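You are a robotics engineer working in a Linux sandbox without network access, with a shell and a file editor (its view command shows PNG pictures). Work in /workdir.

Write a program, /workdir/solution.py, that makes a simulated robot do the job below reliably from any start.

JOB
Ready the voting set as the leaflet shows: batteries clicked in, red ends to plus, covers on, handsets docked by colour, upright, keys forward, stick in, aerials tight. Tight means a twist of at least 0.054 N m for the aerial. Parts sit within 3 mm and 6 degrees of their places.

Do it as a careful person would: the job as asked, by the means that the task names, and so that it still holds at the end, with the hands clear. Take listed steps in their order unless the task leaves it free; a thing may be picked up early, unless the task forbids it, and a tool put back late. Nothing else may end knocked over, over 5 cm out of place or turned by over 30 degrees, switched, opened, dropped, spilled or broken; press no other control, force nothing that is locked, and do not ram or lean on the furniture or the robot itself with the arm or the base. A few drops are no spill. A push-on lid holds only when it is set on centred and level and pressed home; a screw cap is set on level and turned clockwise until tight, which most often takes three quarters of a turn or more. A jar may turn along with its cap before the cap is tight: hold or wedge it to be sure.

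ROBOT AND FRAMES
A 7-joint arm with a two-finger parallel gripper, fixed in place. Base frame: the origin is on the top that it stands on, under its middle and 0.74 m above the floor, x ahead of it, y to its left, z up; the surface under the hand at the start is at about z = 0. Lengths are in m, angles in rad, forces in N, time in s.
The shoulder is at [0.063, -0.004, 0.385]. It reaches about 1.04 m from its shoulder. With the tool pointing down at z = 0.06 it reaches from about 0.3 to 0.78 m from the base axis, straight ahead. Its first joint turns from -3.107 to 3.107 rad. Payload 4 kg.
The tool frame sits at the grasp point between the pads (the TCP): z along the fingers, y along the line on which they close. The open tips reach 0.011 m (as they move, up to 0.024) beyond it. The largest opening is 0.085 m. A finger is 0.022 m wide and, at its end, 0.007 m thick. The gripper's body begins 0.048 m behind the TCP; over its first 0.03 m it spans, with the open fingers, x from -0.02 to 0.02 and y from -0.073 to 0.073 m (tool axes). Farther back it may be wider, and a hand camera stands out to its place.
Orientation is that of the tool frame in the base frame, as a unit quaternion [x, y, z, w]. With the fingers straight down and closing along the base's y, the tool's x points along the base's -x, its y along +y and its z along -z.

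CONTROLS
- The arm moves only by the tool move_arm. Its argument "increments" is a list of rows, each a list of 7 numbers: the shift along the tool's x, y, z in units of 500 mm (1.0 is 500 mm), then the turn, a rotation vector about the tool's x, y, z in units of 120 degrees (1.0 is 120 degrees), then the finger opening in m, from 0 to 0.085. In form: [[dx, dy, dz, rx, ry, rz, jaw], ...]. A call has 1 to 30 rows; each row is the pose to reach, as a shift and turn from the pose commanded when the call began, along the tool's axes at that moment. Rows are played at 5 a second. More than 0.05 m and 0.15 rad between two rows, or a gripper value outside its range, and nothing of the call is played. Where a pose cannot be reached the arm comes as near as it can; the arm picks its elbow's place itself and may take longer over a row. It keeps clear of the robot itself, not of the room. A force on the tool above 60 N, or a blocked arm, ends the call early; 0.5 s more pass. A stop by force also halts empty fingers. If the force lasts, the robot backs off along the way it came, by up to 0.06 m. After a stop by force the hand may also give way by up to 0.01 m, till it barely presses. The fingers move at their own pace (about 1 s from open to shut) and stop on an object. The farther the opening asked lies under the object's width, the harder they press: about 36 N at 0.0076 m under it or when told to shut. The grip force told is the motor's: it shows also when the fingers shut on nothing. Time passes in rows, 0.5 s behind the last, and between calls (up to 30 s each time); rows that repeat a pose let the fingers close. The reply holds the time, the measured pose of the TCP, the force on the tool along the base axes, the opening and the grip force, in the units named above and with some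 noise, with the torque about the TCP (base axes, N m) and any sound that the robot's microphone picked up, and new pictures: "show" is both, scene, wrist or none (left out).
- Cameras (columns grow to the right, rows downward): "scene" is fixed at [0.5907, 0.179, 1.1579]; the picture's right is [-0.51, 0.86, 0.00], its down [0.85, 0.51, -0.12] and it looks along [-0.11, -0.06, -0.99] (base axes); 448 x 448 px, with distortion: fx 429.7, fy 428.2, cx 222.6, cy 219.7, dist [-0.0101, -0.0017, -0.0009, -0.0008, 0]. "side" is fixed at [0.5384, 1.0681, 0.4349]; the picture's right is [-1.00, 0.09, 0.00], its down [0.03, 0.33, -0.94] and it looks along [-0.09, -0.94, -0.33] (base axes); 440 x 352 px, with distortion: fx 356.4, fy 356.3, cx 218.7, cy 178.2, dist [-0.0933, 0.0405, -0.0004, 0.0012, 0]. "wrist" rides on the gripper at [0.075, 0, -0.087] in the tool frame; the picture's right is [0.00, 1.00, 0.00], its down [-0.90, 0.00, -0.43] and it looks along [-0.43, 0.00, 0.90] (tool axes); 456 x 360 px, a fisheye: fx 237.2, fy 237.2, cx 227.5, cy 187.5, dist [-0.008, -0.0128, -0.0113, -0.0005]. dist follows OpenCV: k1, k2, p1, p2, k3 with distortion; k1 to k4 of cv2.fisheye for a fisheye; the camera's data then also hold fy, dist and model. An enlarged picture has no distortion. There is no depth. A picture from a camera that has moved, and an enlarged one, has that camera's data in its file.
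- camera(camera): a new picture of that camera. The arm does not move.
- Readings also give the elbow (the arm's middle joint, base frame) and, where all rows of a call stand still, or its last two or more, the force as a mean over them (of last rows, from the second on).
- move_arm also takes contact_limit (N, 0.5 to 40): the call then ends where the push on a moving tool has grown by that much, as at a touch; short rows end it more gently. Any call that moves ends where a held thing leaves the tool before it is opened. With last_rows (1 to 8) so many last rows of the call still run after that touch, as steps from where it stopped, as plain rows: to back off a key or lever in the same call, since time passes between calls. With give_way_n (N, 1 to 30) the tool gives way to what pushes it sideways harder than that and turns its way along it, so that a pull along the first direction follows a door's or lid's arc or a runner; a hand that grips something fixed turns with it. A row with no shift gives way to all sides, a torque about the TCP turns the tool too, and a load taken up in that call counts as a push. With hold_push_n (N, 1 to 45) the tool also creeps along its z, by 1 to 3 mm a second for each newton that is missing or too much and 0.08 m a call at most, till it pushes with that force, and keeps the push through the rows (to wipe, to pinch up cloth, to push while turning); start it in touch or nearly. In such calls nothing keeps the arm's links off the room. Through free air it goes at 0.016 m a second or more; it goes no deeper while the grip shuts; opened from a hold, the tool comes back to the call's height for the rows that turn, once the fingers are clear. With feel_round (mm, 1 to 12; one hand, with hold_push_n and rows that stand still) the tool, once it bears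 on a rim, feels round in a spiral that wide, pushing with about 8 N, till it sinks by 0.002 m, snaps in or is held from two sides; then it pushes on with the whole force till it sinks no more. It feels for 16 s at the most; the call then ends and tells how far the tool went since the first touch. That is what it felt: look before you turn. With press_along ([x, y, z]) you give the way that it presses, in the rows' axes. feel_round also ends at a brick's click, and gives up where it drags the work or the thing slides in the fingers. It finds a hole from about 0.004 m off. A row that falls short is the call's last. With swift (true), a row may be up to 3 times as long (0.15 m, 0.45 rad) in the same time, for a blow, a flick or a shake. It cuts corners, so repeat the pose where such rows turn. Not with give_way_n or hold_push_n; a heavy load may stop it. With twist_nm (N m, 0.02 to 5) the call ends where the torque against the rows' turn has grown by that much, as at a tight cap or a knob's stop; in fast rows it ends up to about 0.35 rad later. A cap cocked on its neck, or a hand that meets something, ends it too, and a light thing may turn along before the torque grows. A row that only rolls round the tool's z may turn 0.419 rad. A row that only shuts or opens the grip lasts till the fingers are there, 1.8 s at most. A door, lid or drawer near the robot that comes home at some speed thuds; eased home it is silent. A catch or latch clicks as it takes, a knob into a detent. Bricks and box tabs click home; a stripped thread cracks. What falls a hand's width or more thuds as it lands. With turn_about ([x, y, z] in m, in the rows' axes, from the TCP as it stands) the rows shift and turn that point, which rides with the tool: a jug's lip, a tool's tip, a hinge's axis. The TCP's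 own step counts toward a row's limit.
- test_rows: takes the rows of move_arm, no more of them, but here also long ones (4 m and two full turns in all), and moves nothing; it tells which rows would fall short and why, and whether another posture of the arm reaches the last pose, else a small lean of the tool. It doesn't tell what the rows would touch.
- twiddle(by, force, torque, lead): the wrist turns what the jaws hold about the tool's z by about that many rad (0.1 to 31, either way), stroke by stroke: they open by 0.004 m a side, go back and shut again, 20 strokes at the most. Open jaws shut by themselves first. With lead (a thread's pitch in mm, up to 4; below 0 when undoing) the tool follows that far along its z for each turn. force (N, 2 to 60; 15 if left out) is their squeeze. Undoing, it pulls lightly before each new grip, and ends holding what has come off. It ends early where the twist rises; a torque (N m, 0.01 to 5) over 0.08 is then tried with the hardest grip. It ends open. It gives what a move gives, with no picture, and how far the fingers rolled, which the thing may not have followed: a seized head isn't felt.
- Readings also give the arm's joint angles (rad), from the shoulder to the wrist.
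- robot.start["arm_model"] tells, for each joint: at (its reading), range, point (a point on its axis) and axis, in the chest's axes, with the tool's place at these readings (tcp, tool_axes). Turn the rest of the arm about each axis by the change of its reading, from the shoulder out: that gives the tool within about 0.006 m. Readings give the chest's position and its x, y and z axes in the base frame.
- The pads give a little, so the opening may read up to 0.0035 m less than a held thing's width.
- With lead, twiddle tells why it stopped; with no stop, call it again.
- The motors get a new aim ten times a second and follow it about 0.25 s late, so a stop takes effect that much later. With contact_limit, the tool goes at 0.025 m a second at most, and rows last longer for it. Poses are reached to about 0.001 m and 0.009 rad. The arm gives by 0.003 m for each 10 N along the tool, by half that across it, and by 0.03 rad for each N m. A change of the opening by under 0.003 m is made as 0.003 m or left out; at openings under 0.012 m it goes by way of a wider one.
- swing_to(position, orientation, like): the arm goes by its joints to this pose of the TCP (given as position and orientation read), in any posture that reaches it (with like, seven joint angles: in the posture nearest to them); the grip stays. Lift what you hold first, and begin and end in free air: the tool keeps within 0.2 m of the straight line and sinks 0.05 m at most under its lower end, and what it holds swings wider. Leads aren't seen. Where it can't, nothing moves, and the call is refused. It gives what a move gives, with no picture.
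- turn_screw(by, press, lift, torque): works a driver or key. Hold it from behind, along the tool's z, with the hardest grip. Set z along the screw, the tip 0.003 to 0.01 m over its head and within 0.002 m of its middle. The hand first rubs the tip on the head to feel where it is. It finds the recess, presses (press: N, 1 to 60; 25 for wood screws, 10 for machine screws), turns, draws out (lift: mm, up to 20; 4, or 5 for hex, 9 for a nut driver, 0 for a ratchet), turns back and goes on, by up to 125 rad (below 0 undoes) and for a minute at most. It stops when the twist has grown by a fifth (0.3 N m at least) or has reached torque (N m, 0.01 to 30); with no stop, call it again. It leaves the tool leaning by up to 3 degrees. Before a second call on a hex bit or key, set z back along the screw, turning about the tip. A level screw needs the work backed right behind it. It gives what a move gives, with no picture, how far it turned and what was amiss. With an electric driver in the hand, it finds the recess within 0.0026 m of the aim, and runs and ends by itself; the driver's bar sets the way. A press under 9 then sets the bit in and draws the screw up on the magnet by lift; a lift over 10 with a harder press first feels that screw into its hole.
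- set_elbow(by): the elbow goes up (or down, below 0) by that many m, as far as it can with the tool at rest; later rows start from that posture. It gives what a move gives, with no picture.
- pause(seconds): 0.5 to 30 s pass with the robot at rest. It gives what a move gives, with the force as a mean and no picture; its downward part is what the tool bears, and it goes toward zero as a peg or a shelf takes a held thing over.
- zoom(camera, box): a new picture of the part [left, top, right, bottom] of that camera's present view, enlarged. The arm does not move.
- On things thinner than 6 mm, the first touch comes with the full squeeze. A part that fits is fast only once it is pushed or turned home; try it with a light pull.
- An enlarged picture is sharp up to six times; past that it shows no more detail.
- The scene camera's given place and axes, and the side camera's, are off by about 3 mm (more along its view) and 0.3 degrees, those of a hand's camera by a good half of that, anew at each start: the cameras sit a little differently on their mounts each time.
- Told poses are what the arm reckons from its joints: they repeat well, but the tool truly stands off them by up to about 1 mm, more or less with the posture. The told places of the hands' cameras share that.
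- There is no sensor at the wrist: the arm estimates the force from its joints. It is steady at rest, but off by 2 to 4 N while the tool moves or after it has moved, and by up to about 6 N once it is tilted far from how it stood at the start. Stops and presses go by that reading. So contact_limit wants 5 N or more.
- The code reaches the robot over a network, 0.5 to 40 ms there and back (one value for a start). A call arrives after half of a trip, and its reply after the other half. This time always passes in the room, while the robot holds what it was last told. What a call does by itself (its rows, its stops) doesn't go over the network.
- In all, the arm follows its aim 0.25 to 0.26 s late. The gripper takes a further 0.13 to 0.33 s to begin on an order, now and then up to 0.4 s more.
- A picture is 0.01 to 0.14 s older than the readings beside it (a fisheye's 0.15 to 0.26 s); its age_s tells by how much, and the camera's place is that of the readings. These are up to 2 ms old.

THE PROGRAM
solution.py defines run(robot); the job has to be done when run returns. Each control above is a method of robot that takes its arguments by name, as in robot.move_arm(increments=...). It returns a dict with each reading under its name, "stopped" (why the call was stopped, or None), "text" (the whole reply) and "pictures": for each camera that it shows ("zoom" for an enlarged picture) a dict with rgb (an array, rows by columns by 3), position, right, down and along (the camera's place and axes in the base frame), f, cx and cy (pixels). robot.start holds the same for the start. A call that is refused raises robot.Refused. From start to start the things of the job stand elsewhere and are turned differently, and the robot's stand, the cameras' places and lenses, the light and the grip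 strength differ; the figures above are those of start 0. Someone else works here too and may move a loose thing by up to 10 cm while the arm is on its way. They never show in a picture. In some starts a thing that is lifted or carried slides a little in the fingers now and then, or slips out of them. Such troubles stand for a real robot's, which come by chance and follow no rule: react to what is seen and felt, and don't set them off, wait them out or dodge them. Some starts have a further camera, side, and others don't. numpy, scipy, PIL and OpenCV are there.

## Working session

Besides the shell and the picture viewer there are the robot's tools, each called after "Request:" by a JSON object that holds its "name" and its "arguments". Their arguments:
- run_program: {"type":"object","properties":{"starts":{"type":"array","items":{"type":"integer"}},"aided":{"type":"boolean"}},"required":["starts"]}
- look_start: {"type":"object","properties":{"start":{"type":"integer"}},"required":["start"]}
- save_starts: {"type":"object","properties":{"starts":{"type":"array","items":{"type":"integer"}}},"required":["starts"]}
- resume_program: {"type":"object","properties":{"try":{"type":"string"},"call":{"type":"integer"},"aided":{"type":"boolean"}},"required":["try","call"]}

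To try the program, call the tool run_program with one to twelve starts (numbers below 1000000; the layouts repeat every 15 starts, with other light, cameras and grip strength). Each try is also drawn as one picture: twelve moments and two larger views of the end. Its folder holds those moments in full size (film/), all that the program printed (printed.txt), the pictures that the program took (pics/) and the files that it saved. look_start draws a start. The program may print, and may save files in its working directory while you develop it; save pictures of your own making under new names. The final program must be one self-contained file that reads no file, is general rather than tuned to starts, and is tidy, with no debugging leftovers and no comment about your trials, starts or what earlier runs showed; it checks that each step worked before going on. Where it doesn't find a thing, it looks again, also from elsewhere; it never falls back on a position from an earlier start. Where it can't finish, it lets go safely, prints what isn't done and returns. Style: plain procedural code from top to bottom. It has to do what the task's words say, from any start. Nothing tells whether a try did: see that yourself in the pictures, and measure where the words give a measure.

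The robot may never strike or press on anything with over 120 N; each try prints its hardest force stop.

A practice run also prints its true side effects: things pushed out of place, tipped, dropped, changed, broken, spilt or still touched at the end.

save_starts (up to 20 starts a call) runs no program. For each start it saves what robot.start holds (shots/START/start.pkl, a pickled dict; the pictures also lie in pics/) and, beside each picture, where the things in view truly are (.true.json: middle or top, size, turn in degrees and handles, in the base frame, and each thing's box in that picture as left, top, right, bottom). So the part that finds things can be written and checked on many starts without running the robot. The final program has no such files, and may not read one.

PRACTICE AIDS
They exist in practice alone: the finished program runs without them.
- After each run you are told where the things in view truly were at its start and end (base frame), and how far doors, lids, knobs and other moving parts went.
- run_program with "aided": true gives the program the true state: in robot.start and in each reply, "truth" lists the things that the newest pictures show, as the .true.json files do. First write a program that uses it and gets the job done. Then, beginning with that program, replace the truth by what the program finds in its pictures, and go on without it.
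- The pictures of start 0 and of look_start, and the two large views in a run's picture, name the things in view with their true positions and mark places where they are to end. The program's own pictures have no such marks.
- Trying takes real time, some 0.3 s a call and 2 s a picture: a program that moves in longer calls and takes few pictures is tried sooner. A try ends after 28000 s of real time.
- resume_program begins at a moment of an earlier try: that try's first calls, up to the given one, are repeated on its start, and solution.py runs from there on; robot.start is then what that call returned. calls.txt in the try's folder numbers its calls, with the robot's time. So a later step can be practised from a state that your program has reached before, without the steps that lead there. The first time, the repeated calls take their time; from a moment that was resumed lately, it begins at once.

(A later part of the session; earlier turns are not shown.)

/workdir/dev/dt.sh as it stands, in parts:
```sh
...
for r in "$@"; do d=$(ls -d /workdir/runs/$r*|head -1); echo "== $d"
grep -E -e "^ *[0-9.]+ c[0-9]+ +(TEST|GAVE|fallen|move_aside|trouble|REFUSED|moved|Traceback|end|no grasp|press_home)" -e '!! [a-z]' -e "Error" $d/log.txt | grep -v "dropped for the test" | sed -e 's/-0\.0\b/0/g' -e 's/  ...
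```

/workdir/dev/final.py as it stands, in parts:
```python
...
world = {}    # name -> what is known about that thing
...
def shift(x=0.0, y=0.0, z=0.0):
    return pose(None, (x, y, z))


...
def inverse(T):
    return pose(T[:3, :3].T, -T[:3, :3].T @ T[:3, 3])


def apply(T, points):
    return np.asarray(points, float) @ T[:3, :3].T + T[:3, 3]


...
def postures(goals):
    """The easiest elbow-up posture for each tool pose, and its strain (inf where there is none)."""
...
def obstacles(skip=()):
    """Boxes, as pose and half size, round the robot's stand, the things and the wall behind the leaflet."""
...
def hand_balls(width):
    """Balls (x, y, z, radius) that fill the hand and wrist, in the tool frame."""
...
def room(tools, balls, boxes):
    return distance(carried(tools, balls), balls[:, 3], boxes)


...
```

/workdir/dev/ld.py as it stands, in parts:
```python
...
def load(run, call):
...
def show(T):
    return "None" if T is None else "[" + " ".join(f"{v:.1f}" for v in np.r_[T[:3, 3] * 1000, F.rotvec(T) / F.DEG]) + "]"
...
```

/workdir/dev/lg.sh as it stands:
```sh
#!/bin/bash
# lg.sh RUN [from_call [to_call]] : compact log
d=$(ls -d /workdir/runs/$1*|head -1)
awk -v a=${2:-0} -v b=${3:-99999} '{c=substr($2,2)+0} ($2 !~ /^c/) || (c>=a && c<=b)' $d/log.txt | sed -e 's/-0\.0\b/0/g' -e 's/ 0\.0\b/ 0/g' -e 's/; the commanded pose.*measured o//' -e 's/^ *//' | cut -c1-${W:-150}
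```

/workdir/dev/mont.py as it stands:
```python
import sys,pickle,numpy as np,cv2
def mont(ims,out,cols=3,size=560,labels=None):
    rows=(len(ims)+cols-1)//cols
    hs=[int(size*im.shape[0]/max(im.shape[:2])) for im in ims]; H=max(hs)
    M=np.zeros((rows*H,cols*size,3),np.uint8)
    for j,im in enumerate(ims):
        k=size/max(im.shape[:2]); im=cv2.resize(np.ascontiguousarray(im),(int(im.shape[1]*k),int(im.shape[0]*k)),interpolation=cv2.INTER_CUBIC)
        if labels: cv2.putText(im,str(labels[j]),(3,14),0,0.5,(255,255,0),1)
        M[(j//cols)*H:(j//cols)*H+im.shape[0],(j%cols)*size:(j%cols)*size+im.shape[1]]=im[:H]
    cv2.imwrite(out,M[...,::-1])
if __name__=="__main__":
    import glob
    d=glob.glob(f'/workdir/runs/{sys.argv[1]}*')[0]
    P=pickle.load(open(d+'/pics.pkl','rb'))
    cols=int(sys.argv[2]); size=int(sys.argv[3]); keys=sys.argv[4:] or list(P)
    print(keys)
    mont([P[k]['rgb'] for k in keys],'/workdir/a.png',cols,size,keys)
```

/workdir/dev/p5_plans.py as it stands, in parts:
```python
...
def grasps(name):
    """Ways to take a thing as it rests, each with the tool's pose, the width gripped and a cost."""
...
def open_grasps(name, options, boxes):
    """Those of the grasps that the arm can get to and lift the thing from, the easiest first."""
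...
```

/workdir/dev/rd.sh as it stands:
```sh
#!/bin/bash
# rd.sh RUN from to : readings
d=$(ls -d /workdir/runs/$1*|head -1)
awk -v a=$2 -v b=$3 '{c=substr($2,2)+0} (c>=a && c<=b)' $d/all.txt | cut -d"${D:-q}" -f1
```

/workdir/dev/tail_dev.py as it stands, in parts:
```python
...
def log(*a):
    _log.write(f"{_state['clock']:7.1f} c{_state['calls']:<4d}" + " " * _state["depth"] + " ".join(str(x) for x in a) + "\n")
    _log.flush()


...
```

View /workdir/runs/028_start0/film.png

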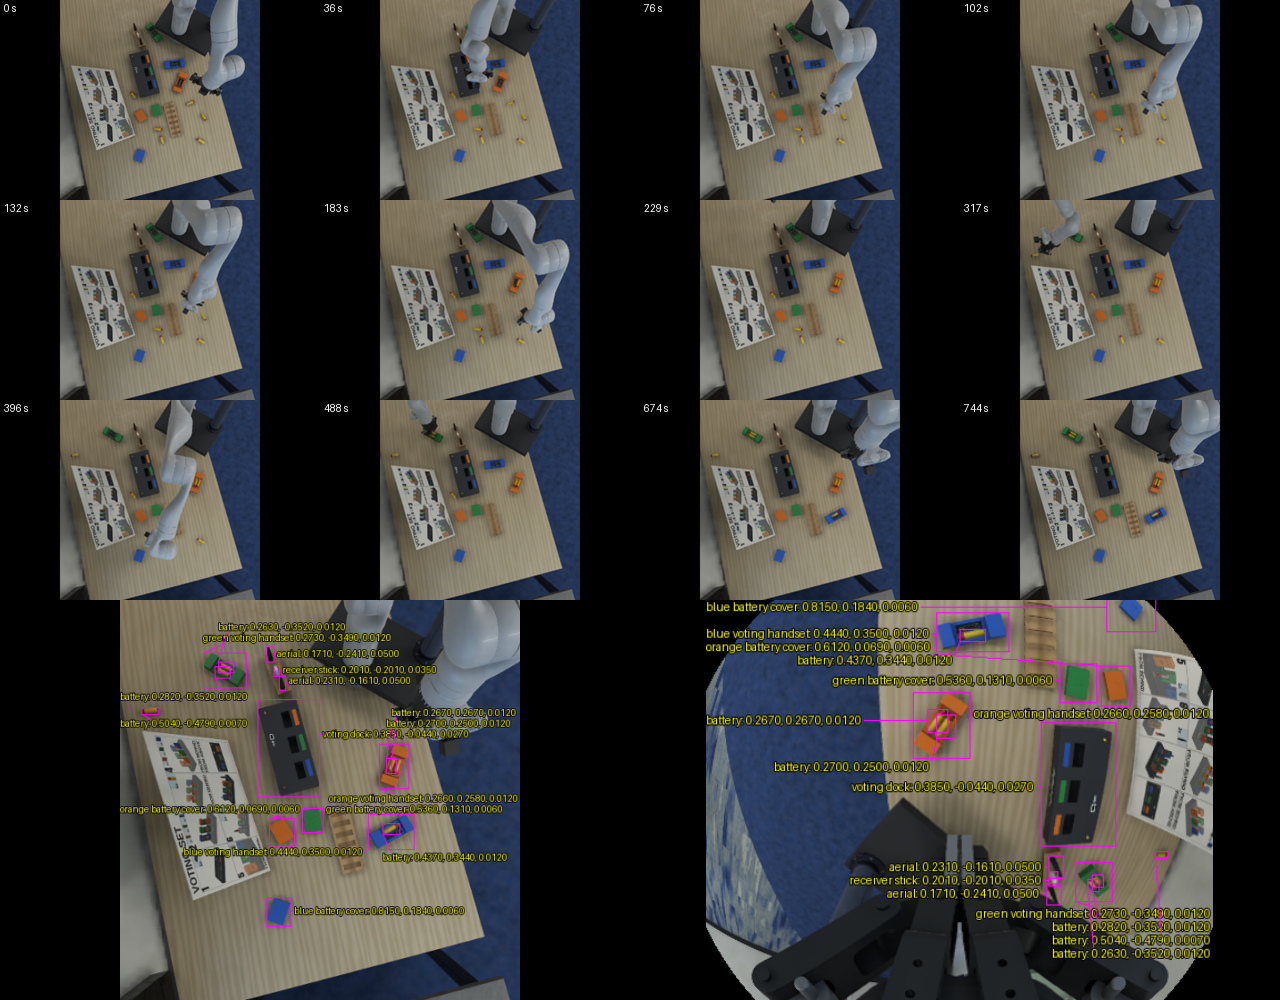

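```bash
cd /workdir/dev; ./lg.sh 028_start0 260 600 | grep -v -e "top lead" -e "-> 0.0" -e "press 0" -e let_go -e "-> battery" | cut -c1-130 | head -70
```

```text
365.6 c268  !! stopped in row 4: the held thing left the toolne [] z 89.4 F [2.0, 1.8, -0.4] w 0.0056
367.1 c269  trouble the battery 5 slipped out of the fingers
368.7 c270 survey
373.9 c277  fallen f025 battery 5 [671.2 248.4 6.9 -43.4 99.4 -99.4] yaw -133 tilt 90 truth ([0.668, 0.247, 0.007], -132.0, 2) 0.8
373.9 c277  overview f026
373.9 c277  examine battery 5
392.4 c285   fallen f027 battery 5 [668.5 247.0 8.4 -41.0 103.5 -94.3] yaw -133 tilt 94 truth ([0.668, 0.247, 0.007], -132.0, 2) 1
392.4 c285 take battery 4 fn
392.4 c285 take battery 1 fn
392.4 c285 take battery 5 fn
399.5 c290  locate f028 battery 5 d [0 -0.3 0 0 0 0.5] share 0.83 at [668.3 247.2 7.1 0 0 -131.6]
409.6 c298  -> {pitch=0.000 offset=0.000 width=0.014 opening=0.030 cost=0.282 total=0.451}
409.6 c298 line_up fn green handset
421.0 c303  regard f029 battery 5 d [0.8 0.1 -1.7 0 -1.4 -0.1] share 0.90 at [279.0 -354.4 77.9 -0.9 -1.1 -90.1]
421.0 c305  locate f030 green handset d [-0.4 0.1 0 0 0 -0.1] share 0.99 at [269.9 -349.8 11.5 0 0 -90.1]
421.0 c305  -> [278.9 -352.9 19.5 0 0 -90.1]
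421.0 c305 feel_in [278.9 -352.9 19.5 0 0 -90.1] 0.0036
434.6 c319 press_home [0.2789, -0.3529, 0.0229] 0.0040
442.2 c328   !!  ['heard: snap'] z 43.2 F [1.2, -0.3, 7.0] w 0
444.6 c331 take battery 4 fn
444.6 c331 take battery 1 fn
444.6 c331 take battery 3 fn
456.3 c339  locate f031 battery 3 d [-0.3 -0.6 0.3 0 0 0.2] share 0.81 at [557.6 447.6 7.4 0 0 -89.3]
467.4 c348  -> {pitch=0.000 offset=0.000 width=0.014 opening=0.030 cost=0.005 total=0.149}
467.4 c348 line_up fn green handset
477.6 c354  regard f032 battery 3 d [-0.2 0.4 -0.8 0 -0.5 0.1] share 0.67 at [261.5 -352.2 78.6 -0.3 -0.7 -90.0]
477.6 c356  locate f033 green handset d [0.1 0.1 0.1 0 0 0] share 0.99 at [269.9 -350.0 11.6 0 0 -90.1]
477.6 c356  -> [260.9 -353.0 19.6 0 0 -90.1]
477.6 c356 feel_in [260.9 -353.0 19.6 0 0 -90.1] 0.0036
492.7 c371 press_home [0.2609, -0.353, 0.023] 0.0040
500.4 c380   !!  ['heard: snap'] z 43.4 F [2.4, 1.9, 6.3] w 0
502.8 c383 move_aside blue handset list
502.8 c383  take blue handset fn
517.0 c390   locate f034 blue handset d [-0.5 -0.4 0.2 0 0 0] share 1.00 at [234.3 79.2 11.7 0 0 128.8]
527.0 c397   -> {pitch=0.524 offset=0.000 width=0.050 opening=0.066 cost=0.866 total=1.021}
527.0 c397  set_down [430.0 370.0 11.5 0 0 150.0]
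527.0 c397   line_up fn
532.1 c400    !! the held thing left the toolne [] z 90.7 F [1.4, 1.7, 0.7] w 0.0392
533.1 c401    trouble the blue handset slipped out of the fingers
534.7 c402 survey
543.3 c409  fallen f035 blue handset [448.8 353.4 11.0 0 0 148.6] yaw 149 tilt 0 truth ([0.445, 0.352, 0.012], 149.0, 0) 0.8s
543.3 c409  overview f036
543.3 c409  examine blue handset
556.4 c416   fallen f037 blue handset [445.4 352.1 11.0 0 0 -31.6] yaw -32 tilt 0 truth ([0.445, 0.352, 0.012], 149.0, 0) 1.1s
561.6 c421 locate f038 blue handset d [0 -0.4 0.2 0 0 180.0] share 0.99 at [445.6 351.3 11.7 0 0 148.7]
561.6 c421 take battery 1 fn
561.6 c421 take battery 4 fn
561.6 c421 move_aside battery 1 list
561.6 c421  take battery 1 fn
568.5 c427   locate f039 battery 1 d [0.6 -0.4 0 0 0 0.7] share 0.91 at [530.6 -37.3 7.1 0 0 -109.7]
579.6 c435   -> {pitch=0.000 offset=0.000 width=0.050 opening=0.066 cost=0.668 total=0.719}
579.6 c435  set_down [390.0 -290.0 7.1 0 0 -120.0]
579.6 c435   line_up fn
585.9 c440    regard f040 battery 1 d [-0.1 -0.3 -0.6 -1.4 0.1 0.1] share 0.99 at [389.6 -289.9 66.7 -0.7 1.8 -119.9]
585.9 c441    -> [390.0 -290.0 7.1 0 0 -120.0]
598.0 c452 take battery 1 fn
605.7 c457  locate f041 battery 1 d [0.6 0.5 0.3 0 0 0.1] share 0.86 at [391.1 -289.6 7.4 0 0 -120.0]
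613.8 c463  -> {pitch=0.000 offset=0.000 width=0.014 opening=0.030 cost=0.001 total=0.245}
613.8 c463 line_up fn blue handset
628.4 c469  regard f042 battery 1 d [0.3 0 -0.7 0 1.7 0.1] share 0.78 at [438.4 345.3 79.4 -2.4 0.8 148.9]
628.4 c471  locate f043 blue handset d [0.0 -0.2 0.2 0 0 0] share 0.98 at [445.7 351.5 11.9 0 0 148.7]
628.4 c471  -> [438.4 345.4 19.9 0 0 148.7]
628.4 c471 feel_in [438.4 345.4 19.9 0 0 148.7] 0.0036
640.4 c483 press_home [0.4384, 0.3454, 0.0233] 0.0040
649.2 c493   !!  ['heard: snap'] z 43.3 F [-0.2, 0.9, 4.3] w 0
651.6 c496 take battery 4 fn
651.6 c496 move_aside battery 4 list
651.6 c496  take battery 4 fn
651.6 c496  trouble the battery 4 lies where the hand cannot get at it
651.6 c496 survey
```

```bash
cd /workdir/dev; for r in 028_start0 028_start1 028_start3; do echo $r; grep -c "take " ../runs/$r/log.txt; grep -n -e "left the tool" -e "slipped" -e "moved in the" ../runs/$r/log.txt | sed -e 's/; the commanded pose.*measured o//' -e 's/  */ /g'| cut -c1-140; grep regard ../runs/$r/log.txt | awk '{for(i=1;i<=NF;i++) if($i=="d") {printf "%s:%s %s,%s,%s p%s s%s | ", $2,$(i-2)$(i-1),$(i+1),$(i+2),$(i+3),$(i+5),$(i+8)}}'; echo; done
```

```text
028_start0
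23
13: 66.5 c35 trouble the battery 2 has moved in the fingers
26: 101.9 c67 !! stopped in row 4: the held thing left the toolne [] z 87.3 F [2.4, 0.6, 0.0] w 0.006
27: 103.4 c68 trouble the battery 2 slipped out of the fingers
90: 299.8 c228 !! the held thing left the toolne ['heard: thud'] z 339.4 F [0.7, 1.7, -5.9] w 0.0048
91: 300.9 c229 trouble the battery 4 slipped out of the fingers
101: 365.6 c268 !! stopped in row 4: the held thing left the toolne [] z 89.4 F [2.0, 1.8, -0.4] w 0.0056
102: 367.1 c269 trouble the battery 5 slipped out of the fingers
157: 532.1 c400 !! the held thing left the toolne [] z 90.7 F [1.4, 1.7, 0.7] w 0.0392
158: 533.1 c401 trouble the blue handset slipped out of the fingers
c35:battery2 [1.5,-0.1,-3.7 p16.1 s0.31 | c38:battery2 [0.1,-0.2,-0.8 p-1.0 s0.64 | c99:battery2 [-0.1,-0.2,-0.2 p-1.8 s0.43 | c142:battery6 [-0.5,-0.4,-0.5 p-1.3 s0.50 | c196:greenhandset [0.7,0.3,-0.3 p-0.1 s0.91 | c303:battery5 [0.8,0.1,-1.7 p-1.4 s0.90 | c354:battery3 [-0.2,0.4,-0.8 p-0.5 s0.67 | c440:battery1 [-0.1,-0.3,-0.6 p0.1 s0.99 | c469:battery1 [0.3,0.0,-0.7 p1.7 s0.78 | 
028_start1
42
43: 141.1 c105 trouble the battery 1 has moved in the fingers
46: 143.2 c106 !! the held thing left the toolne [] z 88.4 F [0.0, 0.7, -2.1] w 0.0059
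47: 144.2 c107 trouble the battery 1 slipped out of the fingers
187: 544.3 c423 !! stopped in row 5: the held thing left the toolne [] z 88.9 F [-0.5, 0.0, -2.0] w 0.0049
188: 545.8 c424 trouble the battery 6 slipped out of the fingers
c65:battery3 [0.5,0.1,-0.6 p1.4 s0.69 | c105:battery1 [0.4,-0.2,-0.1 p-0.2 s0.35 | c136:battery1 [-0.3,-0.4,-0.5 p-0.5 s0.37 | c182:greenhandset [-0.2,-0.2,0.6 p-0.4 s1.00 | c213:battery5 [0.3,0.1,-0.2 p1.6 s0.69 | c255:battery2 [2.4,-0.1,-3.7 p-1.8 s0.61 | c301:bluehandset [0.1,-0.6,-0.4 p-0.1 s1.00 | c338:battery6 [-0.2,-0.2,-0.6 p-0.6 s0.90 | c367:battery6 [-0.9,-0.3,-0.4 p-0.7 s0.88 | c372:battery6 [0.7,0.7,0.0 p-1.0 s0.86 | c377:battery6 [-0.4,-0.6,-1.4 p0.7 s0.85 | c382:battery6 [0.4,0.5,-0.8 p-0.9 s0.84 | c387:battery6 [-0.3,-0.8,-0.4 p1.2 s0.81 | c392:battery6 [-0.4,-0.0,-1.2 p0.5 s0.90 | c454:battery6 [-0.8,0.2,-1.0 p-1.7 s0.87 | c459:battery6 [0.3,-0.7,-0.0 p0.8 s0.79 | c509:battery4 [0.9,0.6,-0.0 p2.4 s0.75 | c540:battery4 [1.1,-0.7,-2.5 p2.0 s0.68 | c583:orangecover [0.4,-0.2,-0.0 p-0.0 s1.00 | c635:greencover [-0.4,0.2,-0.4 p-0.1 s0.98 | c685:bluecover [-0.0,-0.2,0.7 p-0.0 s1.00 | c740:orangehandset [0.3,-0.1,0.3 p-0.4 s0.97 | c769:orangehandset [-1.2,-0.2,1.3 p-1.1 s0.97 | c801:orangehandset [0.8,0.7,0.0 p-0.2 s0.95 | c858:greenhandset [-0.7,-0.4,1.5 p0.2 s0.90 | c890:greenhandset [0.6,-0.1,-0.4 p0.0 s1.00 | c937:bluehandset [-1.2,-0.5,0.9 p-1.3 s0.99 | c967:bluehandset [-2.3,0.4,0.7 p-1.4 s0.84 | c1015:f089stick [-0.0,-0.4,-0.6 p-0.9 s0.69 | c1045:f091stick [0.6,-0.1,-2.0 p-0.0 s0.90 | c1095:aerial1 [0.4,0.2,-0.0 p0.1 s0.60 | c1136:aerial2 [1.5,-3.0,-0.0 p-1.9 s0.69 | 
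028_start3
28
97: 246.2 c220 !! the held thing left the toolne [] z 86.2 F [-0.2, -0.1, -0.9] w 0.0408
98: 247.2 c221 trouble the green handset slipped out of the fingers
197: 529.4 c460 !! the held thing left the toolne [] z 101.5 F [0.4, -0.1, -0.4] w 0.0408
198: 530.4 c461 trouble the battery 1 slipped out of the fingers
294: 821.3 c710 !! stopped in row 14: the held thing left the toolne ['heard: thud'] z 727.9 F [-1.0, 0.9, -1.6] w 0.0387
296: 822.8 c711 trouble the blue cover slipped out of the fingers
c37:battery4 [0.3,0.6,-0.9 p0.6 s0.53 | c56:battery4 [0.1,-0.3,0.5 p0.0 s0.85 | c90:battery6 [0.1,0.3,0.0 p1.8 s0.56 | c134:battery5 [1.0,-0.0,0.5 p-2.2 s0.61 | c148:battery5 [-0.7,-0.5,-1.1 p1.8 s0.91 | c179:battery5 [-0.1,0.2,-0.1 p-1.6 s0.52 | c260:greenhandset [-0.2,-0.5,-1.9 p-2.0 s0.81 | c288:battery3 [1.0,-0.4,-0.4 p1.4 s0.82 | c293:battery3 [-0.5,0.8,0.2 p-0.1 s0.73 | c337:battery2 [0.8,0.7,0.0 p2.1 s0.59 | c381:bluehandset [-0.8,0.2,0.0 p-0.6 s0.99 | c409:battery4 [0.8,0.5,0.2 p1.2 s0.71 | c491:battery1 [-0.4,0.2,-0.3 p1.4 s0.60 | c547:orangecover [-0.8,0.2,-3.6 p0.1 s1.00 | c577:orangecover [0.8,0.7,0.4 p-0.1 s1.00 | c626:greencover [0.3,0.7,-0.6 p-0.1 s0.99 | c678:bluecover [-0.1,0.0,-0.4 p-0.0 s1.00 | 
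```

```bash
cd /workdir/dev; ./lg.sh 028_start3 0 200 | grep -v -e "top lead" -e "-> battery" | cut -c1-130 | sed -n 5,75p; ./lg.sh 028_start3 660 715 | cut -c1-130; ./rd.sh 028_start3 676 712 | cut -c1-150
```

```text
32.4 c20  locate f003 orange handset d [-0.1 0.4 0.1 0 0 0] share 1.00 at [386.6 138.9 11.6 0 0 -61.5]
32.4 c20  take battery 4 fn
36.7 c25   locate f004 battery 4 d [0.4 0.3 0.3 0 0 0.4] share 0.86 at [349.9 274.0 7.4 0 0 -50.3]
47.5 c34   -> {pitch=0.000 offset=0.000 width=0.014 opening=0.030 cost=0.003 total=0.032}
47.5 c34  line_up fn orange handset
50.1 c37   regard f005 battery 4 d [0.3 0.6 -0.9 -0.1 0.6 0.1] share 0.53 at [396.2 140.2 79.0 0 0.3 -61.5]
50.1 c39   locate f006 orange handset d [-0.2 0 0.4 0 0 0] share 1.00 at [386.5 139.0 12.0 0 0 -61.5]
50.1 c39   -> [395.8 140.6 20.0 0 0 -61.5]
50.1 c39  feel_in [395.8 140.6 20.0 0 0 -61.5] 0.0036
57.6 c45   press 0.0425 3.5000
61.2 c50    -> 0.0445
62.5 c51   trouble the battery 4 does not go in
62.5 c51  set_down [370.0 -270.0 7.1 0 0 180.0]
62.5 c51   line_up fn
68.6 c56    regard f007 battery 4 d [0.1 -0.3 0.5 0 0 0] share 0.85 at [370.2 -269.8 67.3 0 0.3 180.0]
68.6 c57    -> [370.0 -270.0 7.1 0 0 180.0]
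75.9 c63   press 0.0131 3
78.7 c67    -> 0.0292
78.7 c67   let_go
81.5 c69  survey
86.2 c75   overview f008
86.2 c75  take battery 6 fn
94.1 c80   locate f009 battery 6 d [0.4 0.5 0.2 0 0 -0.3] share 0.84 at [428.7 283.5 7.3 0 0 -141.1]
102.9 c87   -> {pitch=0.000 offset=0.000 width=0.014 opening=0.030 cost=0.002 total=0.133}
102.9 c87  line_up fn orange handset
109.5 c90   regard f010 battery 6 d [0.1 0.3 0 0 1.8 0.1] share 0.56 at [396.3 140.5 80.7 1.0 1.6 -61.5]
109.5 c92   locate f011 orange handset d [0.1 -0.1 0.1 0 0 0] share 0.99 at [386.4 138.9 12.0 0 0 -61.5]
109.5 c92   -> [380.0 131.9 20.0 0 0 -61.5]
109.5 c92  feel_in [380.0 131.9 20.0 0 0 -61.5] 0.0036
116.1 c97   press 0.0416 3.5000
119.6 c102   -> 0.0420
119.6 c102 press 0.0400 2
121.0 c104  -> 0.0406
121.0 c104 let_go 0.0030
122.1 c105 press_home [0.38, 0.1319, 0.0234] 0.0040
128.3 c112  press 0.0393 47 0.0030
130.4 c115   !!  ['heard: snap'] z 43.0 F [0.7, -1.3, 4.8] w 0
131.8 c117   -> 0.0427
132.7 c118 take battery 1 fn
132.7 c118 take battery 5 fn
137.8 c123  locate f012 battery 5 d [-0.3 -0.4 0.2 0 0 0.1] share 0.82 at [454.6 403.1 7.3 0 0 177.5]
147.7 c131  -> {pitch=0.000 offset=0.000 width=0.014 opening=0.030 cost=0.005 total=0.306}
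147.7 c131 line_up fn orange handset
160.0 c134  regard f013 battery 5 d [1.0 0 0.5 0 -2.2 0.1] share 0.61 at [396.2 139.5 80.5 -1.5 -1.8 -61.4]
160.0 c136  locate f014 orange handset d [-1.7 -3.5 0.1 0 0 2.3] share 0.88 at [382.5 138.7 12.1 0 0 -59.2]
160.0 c136  -> [391.8 140.7 20.1 0 0 -59.2]
160.0 c136 feel_in [391.8 140.7 20.1 0 0 -59.2] 0.0036
164.8 c139  press 0.0407 3.5000
168.4 c144   -> 0.0431
169.5 c145  trouble the battery 5 does not go in
169.5 c145 set_down [390.0 290.0 7.1 0 0 -30.0]
169.5 c145  line_up fn
172.1 c148   regard f015 battery 5 d [-0.7 -0.5 -1.1 0 1.8 -0.2] share 0.91 at [389.5 290.5 65.9 0.6 1.5 -30.2]
172.1 c149   -> [390.0 290.0 7.1 0 0 -30.0]
176.5 c152  press 0.0129 3
180.0 c157   -> 0.0287
180.0 c157  let_go
182.8 c159 survey
188.1 c165  overview f016
188.1 c165 take battery 5 fn
194.6 c169  locate f017 battery 5 d [-0.5 -0.7 0 0 0 0.1] share 0.90 at [390.5 289.7 7.1 0 0 -30.3]
203.5 c176  -> {pitch=0.000 offset=0.000 width=0.014 opening=0.030 cost=0.005 total=0.031}
203.5 c176 line_up fn orange handset
206.0 c179  regard f018 battery 5 d [-0.1 0.2 -0.1 0 -1.6 0] share 0.52 at [392.1 140.6 79.9 -1.0 -1.4 -59.1]
206.0 c181  locate f019 orange handset d [0.2 0.4 0 0 0 0] share 0.94 at [382.9 138.8 12.1 0 0 -59.2]
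206.0 c181  -> [392.2 140.8 20.1 0 0 -59.2]
206.0 c181 feel_in [392.2 140.8 20.1 0 0 -59.2] 0.0036
210.0 c183  press 0.0418 3.5000
214.2 c189   -> 0.0421
214.2 c189 press 0.0401 2
216.3 c192  -> 0.0406
757.5 c660   -> 0.0465
758.5 c661 take blue cover fn
758.5 c661 move_aside blue cover list
758.5 c661  take blue cover fn
765.0 c666   locate f054 blue cover d [0.4 -0.2 -0.2 0 0 0] share 0.99 at [783.8 194.1 5.3 0 0 -93.1]
776.0 c675   -> {pitch=0.262 offset=0.000 width=0.066 opening=0.082 cost=0.466 total=0.526}
776.0 c675  set_down [630.0 130.0 5.5 0 0 -90.0]
776.0 c675   line_up fn
779.7 c678    regard f055 blue cover d [-0.1 0 -0.4 -0.2 0 0] share 1.00 at [630.1 130.0 65.5 -0.2 0.1 -90.3]
779.7 c679    -> [630.0 130.0 5.5 0 0 -90.0]
786.8 c685   press 0.0063 3
789.6 c689    -> 0.0224
789.6 c689   let_go
790.7 c690    -> blue cover
792.5 c691 take blue cover fn
800.0 c696  locate f056 blue cover d [-0.4 -0.4 0.4 0 0 0] share 1.00 at [629.8 130.9 5.9 0 0 -89.9]
811.2 c705  -> {pitch=0.000 offset=0.000 width=0.050 opening=0.066 cost=0.005 total=0.095}
811.2 c705 line_up fn blue handset
817.8 c709  REFUSED swing_to it found no way there; nothing moved
821.3 c710  !! stopped in row 14: the held thing left the toolne ['heard: thud'] z 727.9 F [-1.0, 0.9, -1.6] w 0.0387
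822.8 c711  !!  ['heard: thud'] z 727.8 F [-1.1, 0.8, -1.8] w 0.0421
822.8 c711  trouble the blue cover slipped out of the fingers
824.4 c712 survey
778.7 c676 [627.0 129.8 82.3 -177.8 0.5 -24.6] F [0.4, 0.0, -2.2] M [-0.11, 0.12, -0.18] w 0.066 31.5 
779.7 c677 [626.8 130.0 81.7 -177.9 0.5 -24.4] F [0.2, -0.4, -2.0] M [-0.04, 0.13, -0.12] w 0.066 32.0 
780.5 c680 [626.6 130.1 81.5 -177.5 -0.2 -25.6] F [-0.1, -0.9, -1.8] M [0.0, -0.03, -0.07] w 0.066 31.3 
783.2 c681 [626.6 129.2 27.0 -177.9 -0.2 -24.4] F [-0.1, -0.3, -0.1] M [0.02, 0.06, -0.1] w 0.066 31.8 
784.1 c682 [627.1 130.1 25.9 178.2 0.4 24.6] F [0.0, -0.5, -0.5] M [0.2, -0.07, -0.1] w 0.066 31.7 
785.0 c683 [627.2 130.3 25.9 -178.3 0.5 -23.6] F [-0.4, -0.4, -1.4] M [0.1, -0.26, -0.12] w 0.066 31.3 
785.9 c684 [626.3 129.1 25.4 -177.3 0.7 -25.8] F [0.0, 0.1, -1.8] M [-0.01, -0.16, -0.11] w 0.066 32.2 
786.8 c685 [625.9 130.4 25.2 -177.5 -0.2 -26.4] F [0.2, -0.5, -1.2] M [0.15, -0.09, -0.11] w 0.066 31.2 
787.5 c686 [626.0 130.6 24.1 -177.5 -0.2 -26.4] F [-0.4, -0.5, -0.7] M [0.16, -0.1, -0.09] w 0.066 31.6 
788.2 c687 [626.0 130.5 23.0 -177.5 -0.2 -26.4] F [-0.2, -0.6, -0.4] M [0.2, -0.13, -0.07] w 0.066 31.3 
788.9 c688 [626.0 130.6 22.4 -177.5 -0.2 -26.4] F [-0.5, -0.5, 0.5] M [0.15, -0.18, -0.06] w 0.066 31.5 
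789.6 c689 [626.1 130.7 22.4 -177.5 -0.2 -26.2] F [-0.5, -0.4, 2.3] M [0.12, -0.13, -0.03] w 0.066 31.1 
790.7 c690 [626.5 129.9 21.4 -177.5 -0.2 -26.0] F [-0.4, 0.9, -1.1] M [-0.15, -0.13, 0.0] w 0.0819 0.1 
792.5 c691 [626.1 130.6 81.3 -177.5 -0.2 -26.0] F [-0.3, -0.6, -1.4] M [0.13, -0.14, -0.19] w 0.0819 0.1 
794.0 c692 [626.2 130.7 81.2 -177.5 -0.2 -26.0] F [-0.2, -0.7, -1.4] M [0.15, -0.15, -0.18] w 0.066 0.0 
799.0 c693 [629.7 130.7 79.0 -127.3 127.1 0.4] F [-0.1, 0.7, -1.2] M [-0.12, 0.06, -0.1] w 0.066 0.1 
800.0 c694 [629.4 130.9 78.7 -127.4 127.0 0.4] F [0.1, 0.7, -1.1] M [-0.13, 0.11, -0.1] w 0.066 0.0 
800.8 c697 [630.2 131.2 80.1 127.2 -127.0 0.4] F [0.4, 1.5, -1.0] M [-0.22, 0.09, -0.17] w 0.066 0.2 
803.5 c698 [629.7 130.5 25.2 -127.3 127.1 -0.0] F [0.5, -0.5, 0.9] M [0.07, 0.12, -0.12] w 0.066 0.1 
804.4 c699 [629.4 130.4 24.2 -127.0 126.8 0.9] F [0.9, -0.5, -0.4] M [0.2, 0.16, -0.07] w 0.066 0.1 
805.3 c700 [630.0 130.7 24.0 -126.8 126.8 -0.5] F [0.7, -0.6, -1.1] M [0.13, 0.09, -0.11] w 0.066 0.0 
806.2 c701 [629.9 130.7 24.3 127.1 -126.9 -0.7] F [0.5, 0.2, -0.9] M [-0.11, 0.03, -0.18] w 0.066 0.1 
807.1 c702 [629.7 130.7 24.2 -127.2 126.9 -0.0] F [-0.3, 1.0, -1.0] M [-0.27, -0.07, -0.18] w 0.066 0.1 
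809.0 c703 [629.8 130.7 24.4 -127.2 126.9 -0.0] F [-0.4, 1.0, -0.8] M [-0.27, -0.08, -0.17] w 0.0499 38.2 
809.7 c704 [629.8 130.7 24.4 -127.2 126.9 -0.0] F [-0.5, 0.9, -0.6] M [-0.27, -0.08, -0.18] w 0.0499 38.6 
811.2 c705 [629.6 131.3 84.7 -127.2 126.9 -0.0] F [0.9, -0.3, -1.9] M [0.2, 0.17, -0.05] w 0.0499 38.4 
813.6 c706 [698.3 148.2 434.9 -106.8 106.8 -22.0] F [-0.5, -0.8, -3.8] M [0.17, -0.41, -0.06] w 0.0499 38.5 
815.7 c707 [579.0 119.2 769.5 -85.5 85.2 -38.4] F [-0.5, -0.8, -4.0] M [0.05, -0.52, -0.14] w 0.0499 38.6 
817.8 c708 [542.4 -169.9 749.4 -79.2 103.3 -67.0] F [-2.1, 1.2, -1.7] M [-0.23, -0.62, -0.15] w 0.0499 38.2 
821.3 c710 [366.6 -383.3 727.9 -73.8 126.8 -88.9] F [-1.0, 0.9, -1.6] M [-0.09, -0.26, -0.06] w 0.0387 0.1 
822.8 c711 [366.6 -383.3 727.8 -73.8 126.8 -88.9] F [-1.1, 0.8, -1.8] M [-0.08, -0.28, -0.05] w 0.0421 0.1 
824.4 c712 [332.5 -341.2 755.4 -73.8 126.8 -88.9] F [-0.9, -0.7, -3.0] M [-0.33, -0.38, -0.01] w 0.0421 0.1 
```

```bash
cd /workdir/dev; cat m.py; python3 - <<'EOF'
import cv2, glob
from ld import view
fs = ['028_start0/f005','028_start0/f013','028_start0/f016','028_start1/f011','028_start1/f015','028_start3/f005']
import re
for r in ('028_start1','028_start3'):
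    print([l.split()[3] for l in open(f'/workdir/runs/{r}/log.txt') if 'regard' in l][:4])
EOF
```

```text
import sys, cv2, os
from mont import mont
run = sys.argv[1]; ids = sys.argv[2:]
import glob
run = glob.glob(f'/workdir/runs/{run}*')[0]
ims = [cv2.imread(f'{run}/f{int(i):03d}.jpg') for i in ids]
import numpy as np
n=len(ims); cols = 1 if n==1 else 2 if n<=4 else 3 if n<=9 else 4
size = {1:900,2:560,3:420,4:330}[cols]
rows=(n+cols-1)//cols
out=np.zeros((rows*size,cols*size,3),np.uint8)
for k,(im,i) in enumerate(zip(ims,ids)):
    s=size/max(im.shape[:2]); im=cv2.resize(im,None,fx=s,fy=s,interpolation=cv2.INTER_AREA if s<1 else cv2.INTER_CUBIC)[:size,:size]
    cv2.putText(im,str(i),(4,18),0,0.6,(0,255,255),2)
    out[k//cols*size:k//cols*size+im.shape[0],k%cols*size:k%cols*size+im.shape[1]]=im
if os.path.exists('a.png'): os.remove('a.png')
cv2.imwrite('a.png',out)
['f009', 'f012', 'f017', 'f020']
['f005', 'f007', 'f010', 'f013']
```

```bash
cd /workdir/dev; cat > mm.py <<'EOF'
import sys, cv2, os, glob, numpy as np
items = [a.split(':') for a in sys.argv[1:]]
items = [(r, i) for r, ids in items for i in ids.split(',')]
ims = [cv2.imread(glob.glob(f'/workdir/runs/{r}*')[0] + f'/f{int(i):03d}.jpg') for r, i in items]
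n=len(ims); cols = 1 if n==1 else 2 if n<=4 else 3 if n<=9 else 4
size = {1:900,2:560,3:420,4:330}[cols]
rows=(n+cols-1)//cols
out=np.zeros((rows*size,cols*size,3),np.uint8)
for k,(im,(r,i)) in enumerate(zip(ims,items)):
    s=size/max(im.shape[:2]); im=cv2.resize(im,None,fx=s,fy=s,interpolation=cv2.INTER_AREA if s<1 else cv2.INTER_CUBIC)[:size,:size]
    cv2.putText(im,r[-7:]+':'+str(i),(4,18),0,0.6,(0,255,255),2)
    out[k//cols*size:k//cols*size+im.shape[0],k%cols*size:k%cols*size+im.shape[1]]=im
if os.path.exists('a.png'): os.remove('a.png')
cv2.imwrite('a.png',out)
EOF
python3 mm.py 028_start3:5,6,13,14 028_start0:5,13; ./rd.sh 028_start3 39 51 | cut -c1-130;  ./rd.sh 028_start3 136 145 | cut -c1-130
```

```text
51.3 c40 [395.0 140.7 101.4 91.8 153.6 0.7] F [0.8, 0.3, 0.2] M [0.01, 0.22, -0.07] w 0.014 31.9 
54.0 c41 [394.8 141.1 50.0 91.7 153.3 0.5] F [0.2, 0.2, 1.4] M [0.0, 0.17, 0.06] w 0.014 31.9 
54.9 c42 [394.4 141.7 47.9 91.9 153.7 -0.2] F [0.6, -0.2, 1.1] M [0.05, 0.18, 0.16] w 0.014 32.2 
55.8 c43 [395.4 140.6 47.6 91.8 153.6 1.1] F [0.5, 0.1, 0.7] M [0.05, 0.07, 0.09] w 0.014 32.1 
56.8 c44 [394.3 140.5 47.5 91.5 153.3 1.1] F [0.6, 0.2, 0.0] M [0.06, 0.13, 0.09] w 0.014 32.2 
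57.6 c45 [393.5 140.7 48.6 91.8 153.7 2.0] F [1.3, -0.1, 0.2] M [0.09, 0.25, -0.04] w 0.014 32.2 
58.4 c46 [393.4 140.8 48.5 91.8 153.6 1.8] F [1.1, -0.2, 0.3] M [0.1, 0.23, -0.02] w 0.014 32.1 
59.1 c47 [393.6 140.9 46.9 91.8 153.6 1.8] F [1.1, 0.3, 0.8] M [-0.02, 0.23, 0.02] w 0.014 32.0 
59.8 c48 [393.6 141.1 45.6 91.8 153.6 1.8] F [1.0, 0.2, 0.7] M [-0.01, 0.24, 0.07] w 0.014 32.2 
60.5 c49 [393.3 140.9 44.5 91.8 153.7 2.0] F [0.4, 0.0, 0.8] M [-0.06, 0.19, 0.12] w 0.014 31.9 
61.2 c50 [393.5 141.0 44.5 91.8 153.6 2.0] F [0.5, -0.9, 3.7] M [0.01, 0.2, 0.11] w 0.014 32.4 
62.5 c51 [393.3 140.8 73.7 91.8 153.6 2.0] F [-0.6, 0.7, -1.7] M [-0.01, -0.12, 0.03] w 0.014 31.5 
161.2 c137 [391.4 140.8 100.9 -155.1 88.4 2.5] F [1.1, 0.3, -0.3] M [0.25, 0.26, -0.12] w 0.014 26.9 
163.9 c138 [392.0 141.0 48.5 -155.3 88.6 2.9] F [0.2, 0.6, 1.8] M [-0.02, 0.1, 0.07] w 0.014 27.0 
164.8 c139 [392.1 141.0 46.4 -155.7 88.9 3.8] F [0.2, 0.9, 2.0] M [-0.13, 0.0, 0.04] w 0.014 27.7 
165.6 c140 [392.2 140.9 45.2 -155.8 89.0 3.6] F [-0.1, 0.5, 2.0] M [-0.1, 0.02, 0.12] w 0.014 27.1 
166.2 c141 [392.2 140.9 44.2 -155.7 88.9 3.8] F [-0.4, 0.7, 1.3] M [-0.1, -0.06, 0.17] w 0.014 26.8 
167.0 c142 [392.3 140.9 44.4 -155.7 88.9 3.6] F [-0.6, 0.8, 1.1] M [-0.12, -0.08, 0.15] w 0.014 27.3 
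167.7 c143 [391.5 141.4 43.2 -155.8 88.7 3.9] F [-0.1, 0.4, 3.9] M [0.01, 0.15, 0.15] w 0.014 27.0 
168.4 c144 [391.5 141.4 43.1 -155.7 88.7 3.8] F [-0.4, 0.0, 6.4] M [0.04, 0.16, 0.15] w 0.014 27.5 
169.5 c145 [391.4 141.6 72.2 -155.7 88.9 3.4] F [0.5, -0.7, -2.1] M [0.03, 0.11, -0.1] w 0.014 27.2 
```

View /workdir/dev/a.png

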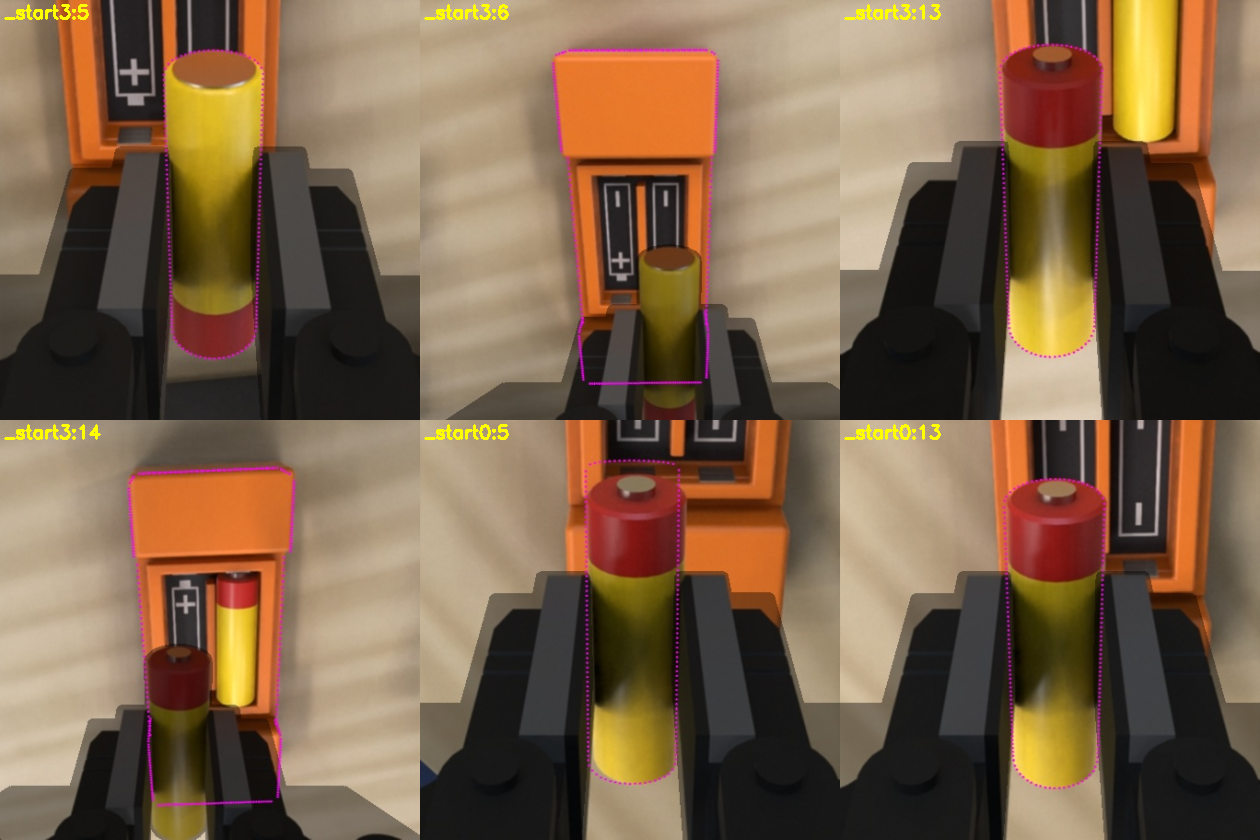

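```bash
cd /workdir/dev; ./lg.sh 028_start0 496 530 | head -20; ./rd.sh 028_start0 496 520 | cut -c1-200 | head -12;  python3 - <<'EOF'
from ld import *
load('028_start0', 497)
print(show(F.world['leaflet']['pose']), show(F.world['battery 4']['pose']))
T=F.world['battery 4']['pose']
print('in leaflet frame', F.apply(F.inverse(F.world['leaflet']['pose']), T[:3,3]))
g=F.grasps('battery 4'); print(len(g))
boxes=F.obstacles(['battery 4'])
for o in g:
    if abs(o['pitch'])<0.3:
        paths=np.array([o['tool']@F.shift(z=-0.055), o['tool']])
        print(round(o['pitch'],2), o['width'], [ (k,round(F.room(paths,F.hand_balls(o['width']+0.008),[b]).min(),3)) for k,b in enumerate(boxes) if F.room(paths,F.hand_balls(o['width']+0.008),[b]).min()<0.01], F.postures(paths)[1])
print(len(F.open_grasps('battery 4', g, boxes)))
EOF
./lg.sh 028_start1 360 396 | grep -v lead | cut -c1-130
```

```text
651.6 c496 take battery 4 fn
651.6 c496 move_aside battery 4 list
651.6 c496  take battery 4 fn
651.6 c496  trouble the battery 4 lies where the hand cannot get at it
651.6 c496 survey
657.4 c502  fallen f044 battery 4 [505.4 -480.2 7.8 91.7 -44.6 -41.0] yaw -54 tilt 99 truth ([0.504, -0.479, 0.007], -51.0, 48) 0.9s
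657.4 c502  overview f045
657.4 c502  examine battery 4
667.0 c505   trouble there is no clear way for the arm
667.0 c505 survey
669.9 c511  fallen f046 battery 4 [505.1 -479.1 9.1 89.2 -41.9 -46.1] yaw -55 tilt 95 truth ([0.504, -0.479, 0.007], -51.0, 48) 0.8s
669.9 c511  overview f047
669.9 c511  examine battery 4
679.3 c514   trouble there is no clear way for the arm
679.3 c514 survey
682.2 c520  fallen f048 battery 4 [505.0 -480.0 7.7 90.4 -42.6 -40.2] yaw -52 tilt 97 truth ([0.504, -0.479, 0.007], -51.0, 48) 0.9s
682.2 c520  overview f049
682.2 c520  examine battery 4
691.8 c523   trouble there is no clear way for the arm
691.8 c523 survey
651.6 c496 [438.5 344.5 90.9 172.8 -48.4 -0.7] F [0.9, 1.4, 0.4] M [-0.34, 0.16, 0.11] w 0.0 28.6 
656.4 c497 [285.9 226.1 449.5 166.3 68.9 -0.2] F [0.2, -0.4, -0.2] M [0.0, 0.04, -0.04] w 0.0 28.0 
657.4 c498 [286.0 226.2 449.6 166.3 68.8 -0.2] F [0.4, -0.2, 0.0] M [-0.03, 0.05, -0.05] w 0.0 28.4 
662.0 c503 [285.9 226.3 489.9 -166.2 -68.7 -0.0] F [2.5, 0.6, -1.0] M [-0.28, 0.21, -0.05] w 0.0 28.3 
664.5 c504 [286.2 226.3 529.6 166.3 68.8 -0.2] F [1.4, 1.1, -0.6] M [-0.05, 0.03, 0.06] w 0.0 28.6 
667.0 c505 [286.1 226.2 570.2 -166.2 -68.7 -0.0] F [2.3, 0.7, 0.2] M [0.01, 0.35, -0.09] w 0.0 28.7 
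668.8 c506 [286.3 226.4 449.9 166.3 68.8 -0.2] F [2.0, 1.5, 1.4] M [-0.24, 0.24, 0.14] w 0.0 28.3 
669.9 c507 [286.5 226.4 450.1 166.3 68.8 -0.2] F [2.0, 1.6, 1.3] M [-0.25, 0.24, 0.14] w 0.0 28.7 
674.4 c512 [286.1 226.4 490.1 -166.2 -68.7 -0.0] F [1.6, 0.2, 0.4] M [-0.07, 0.2, 0.12] w 0.0 28.7 
676.9 c513 [285.6 225.9 530.2 166.3 68.8 -0.2] F [2.2, 0.7, 0.5] M [-0.22, 0.21, -0.12] w 0.0 28.5 
679.3 c514 [285.7 226.0 569.5 166.3 68.8 -0.2] F [1.2, 0.0, -0.3] M [-0.09, 0.19, 0.07] w 0.0 28.6 
681.2 c515 [286.3 225.7 449.5 166.3 68.8 -0.2] F [1.0, 2.0, 1.8] M [-0.26, 0.16, 0.15] w 0.0 28.8 
[589.1 -54.7 -0.0 0.0 0.0 -129.8] [503.8 -479.8 7.1 0.0 0.0 -50.6]
in leaflet frame [0.38105929 0.20685074 0.0071    ]
72
0.0 0.05 [(8, np.float64(-0.085))] [2.79277955e-06 1.25985000e-06]
0.26 0.05 [(8, np.float64(-0.08))] [0.02692226 0.02745037]
-0.26 0.05 [(8, np.float64(-0.092))] [0.02650734 0.02646026]
0.0 0.05 [(8, np.float64(-0.085))] [2.82744808e-06 1.28456186e-06]
0.26 0.05 [(8, np.float64(-0.092))] [0.0265134 0.0264664]
-0.26 0.05 [(8, np.float64(-0.08))] [0.02692492 0.02745253]
0.0 0.014199999999999999 [(8, np.float64(-0.09))] [0.64606426 0.62752715]
0.26 0.014199999999999999 [(8, np.float64(-0.159))] [inf inf]
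-0.26 0.014199999999999999 [(8, np.float64(-0.058))] [0.52360027 0.51990315]
0.0 0.014199999999999999 [(8, np.float64(-0.081))] [0.62904259 0.61104301]
0.26 0.014199999999999999 [(8, np.float64(-0.151))] [inf inf]
-0.26 0.014199999999999999 [(8, np.float64(-0.049))] [0.52144877 0.51789601]
0.0 0.014199999999999999 [(8, np.float64(-0.099))] [0.66861137 0.64943781]
0.26 0.014199999999999999 [(8, np.float64(-0.168))] [inf inf]
-0.26 0.014199999999999999 [(8, np.float64(-0.066))] [0.52603542 0.52223496]
0.0 0.014199999999999999 [(8, np.float64(-0.122))] [3.18338760e-06 1.57073534e-06]
0.26 0.014199999999999999 [(8, np.float64(-0.09))] [0.00015474 0.00014949]
-0.26 0.014199999999999999 [(8, np.float64(-0.166))] [inf inf]
0.0 0.014199999999999999 [(8, np.float64(-0.131))] [3.67529981e-06 1.83062043e-06]
0.26 0.014199999999999999 [(8, np.float64(-0.099))] [0.00014551 0.00014116]
-0.26 0.014199999999999999 [(8, np.float64(-0.175))] [inf inf]
0.0 0.014199999999999999 [(8, np.float64(-0.114))] [2.75690023e-06 1.35028716e-06]
0.26 0.014199999999999999 [(8, np.float64(-0.081))] [0.00016461 0.00015834]
-0.26 0.014199999999999999 [(8, np.float64(-0.157))] [inf inf]
0
444.6 c361  -> {pitch=0.000 offset=0.000 width=0.014 opening=0.030 cost=0.002 total=0.587}
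444.6 c361 line_up fn blue handset
457.9 c367  regard f032 battery 6 d [-0.9 -0.3 -0.4 0 -0.7 0.1] share 0.88 at [455.3 403.8 79.2 -0.8 -0.3 -120.0]
457.9 c369  locate f033 blue handset d [-2.3 0.3 0 0 0 179.9] share 0.89 at [450.7 412.0 11.5 0 0 59.9]
468.2 c372  regard f034 battery 6 d [0.7 0.7 0 0 -1.0 0.1] share 0.86 at [444.4 419.7 79.4 0.4 -0.8 59.9]
468.2 c374  locate f035 blue handset d [-1.1 -0.2 -0.1 0 0 -179.9] share 0.99 at [450.3 410.9 11.5 0 0 -120.0]
478.4 c377  regard f036 battery 6 d [-0.4 -0.6 -1.4 0 0.7 -0.1] share 0.85 at [456.5 404.1 78.5 0.6 0.3 -119.9]
478.4 c379  locate f037 blue handset d [-1.5 0.1 0.2 0 0 179.9] share 0.88 at [451.1 412.2 11.6 0 0 59.9]
488.7 c382  regard f038 battery 6 d [0.4 0.5 -0.8 0 -0.9 0.1] share 0.84 at [444.2 419.8 78.7 0.5 -1.0 59.8]
488.7 c384  locate f039 blue handset d [-1.6 0 -0.3 0 0 -179.9] share 0.99 at [450.3 410.7 11.3 0 0 -120.0]
499.3 c387  regard f040 battery 6 d [-0.3 -0.8 -0.4 0 1.2 -0.1] share 0.81 at [456.3 403.9 78.6 1.4 0.5 -119.9]
499.3 c389  locate f041 blue handset d [-1.7 -0.3 0.2 0 0 179.9] share 0.87 at [450.9 412.3 11.5 0 0 59.9]
499.3 c389  trouble the place for the battery 6 does not stay where it was seen
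499.3 c389 set_down [590.0 150.0 7.1 0 0 -120.0]
499.3 c389  line_up fn
503.4 c392   regard f042 battery 6 d [-0.4 0 -1.2 0 0.5 0] share 0.90 at [590.1 150.1 66.1 0.5 0.5 -120.2]
503.4 c393   -> [590.0 150.0 7.1 0 0 -120.0]
507.9 c396  press 0.0168 3
```

```bash
cd /workdir/dev; grep -h "top lead" ../runs/028_start*/log.txt | awk '{printf "%s ", $NF}'; echo; ./lg.sh 028_start1 280 376 | grep -e lead -e locate -e trouble| cut -c1-130; python3 mm.py 028_start1:33,35,1 028_start0:1
```

```text
0.55 0.55 nan 0.48 0.66 nan 0.54 -0.43 0.46 0.56 0.58 nan 0.56 0.61 0.70 0.11 -0.06 -0.58 -0.19 -0.59 -0.23 -0.58 0.50 0.77 nan nan nan 0.41 0.43 0.06 0.65 0.29 0.35 -0.04 0.61 0.68 0.66 nan nan -0.48 -0.20 -0.49 0.61 0.76 -0.61 0.55 0.66 nan nan 
358.3 c287   top lead 0.11
358.3 c287   locate f027 blue handset d [0.2 0.1 -0.8 0 0 0.1] share 1.00 at [269.4 -0.9 10.7 0 0 -154.4]
400.5 c323   locate f029 battery 6 d [-0.4 -0.5 0 0 0 0.2] share 0.78 at [260.8 112.9 7.1 0 0 50.4]
436.1 c355  locate f031 battery 6 d [-0.3 -0.5 0.1 0 0 0.1] share 0.75 at [270.8 -370.8 7.2 0 0 -30.4]
457.9 c369  top lead -0.06
457.9 c369  locate f033 blue handset d [-2.3 0.3 0 0 0 179.9] share 0.89 at [450.7 412.0 11.5 0 0 59.9]
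468.2 c374  top lead -0.58
468.2 c374  locate f035 blue handset d [-1.1 -0.2 -0.1 0 0 -179.9] share 0.99 at [450.3 410.9 11.5 0 0 -120.0]
```

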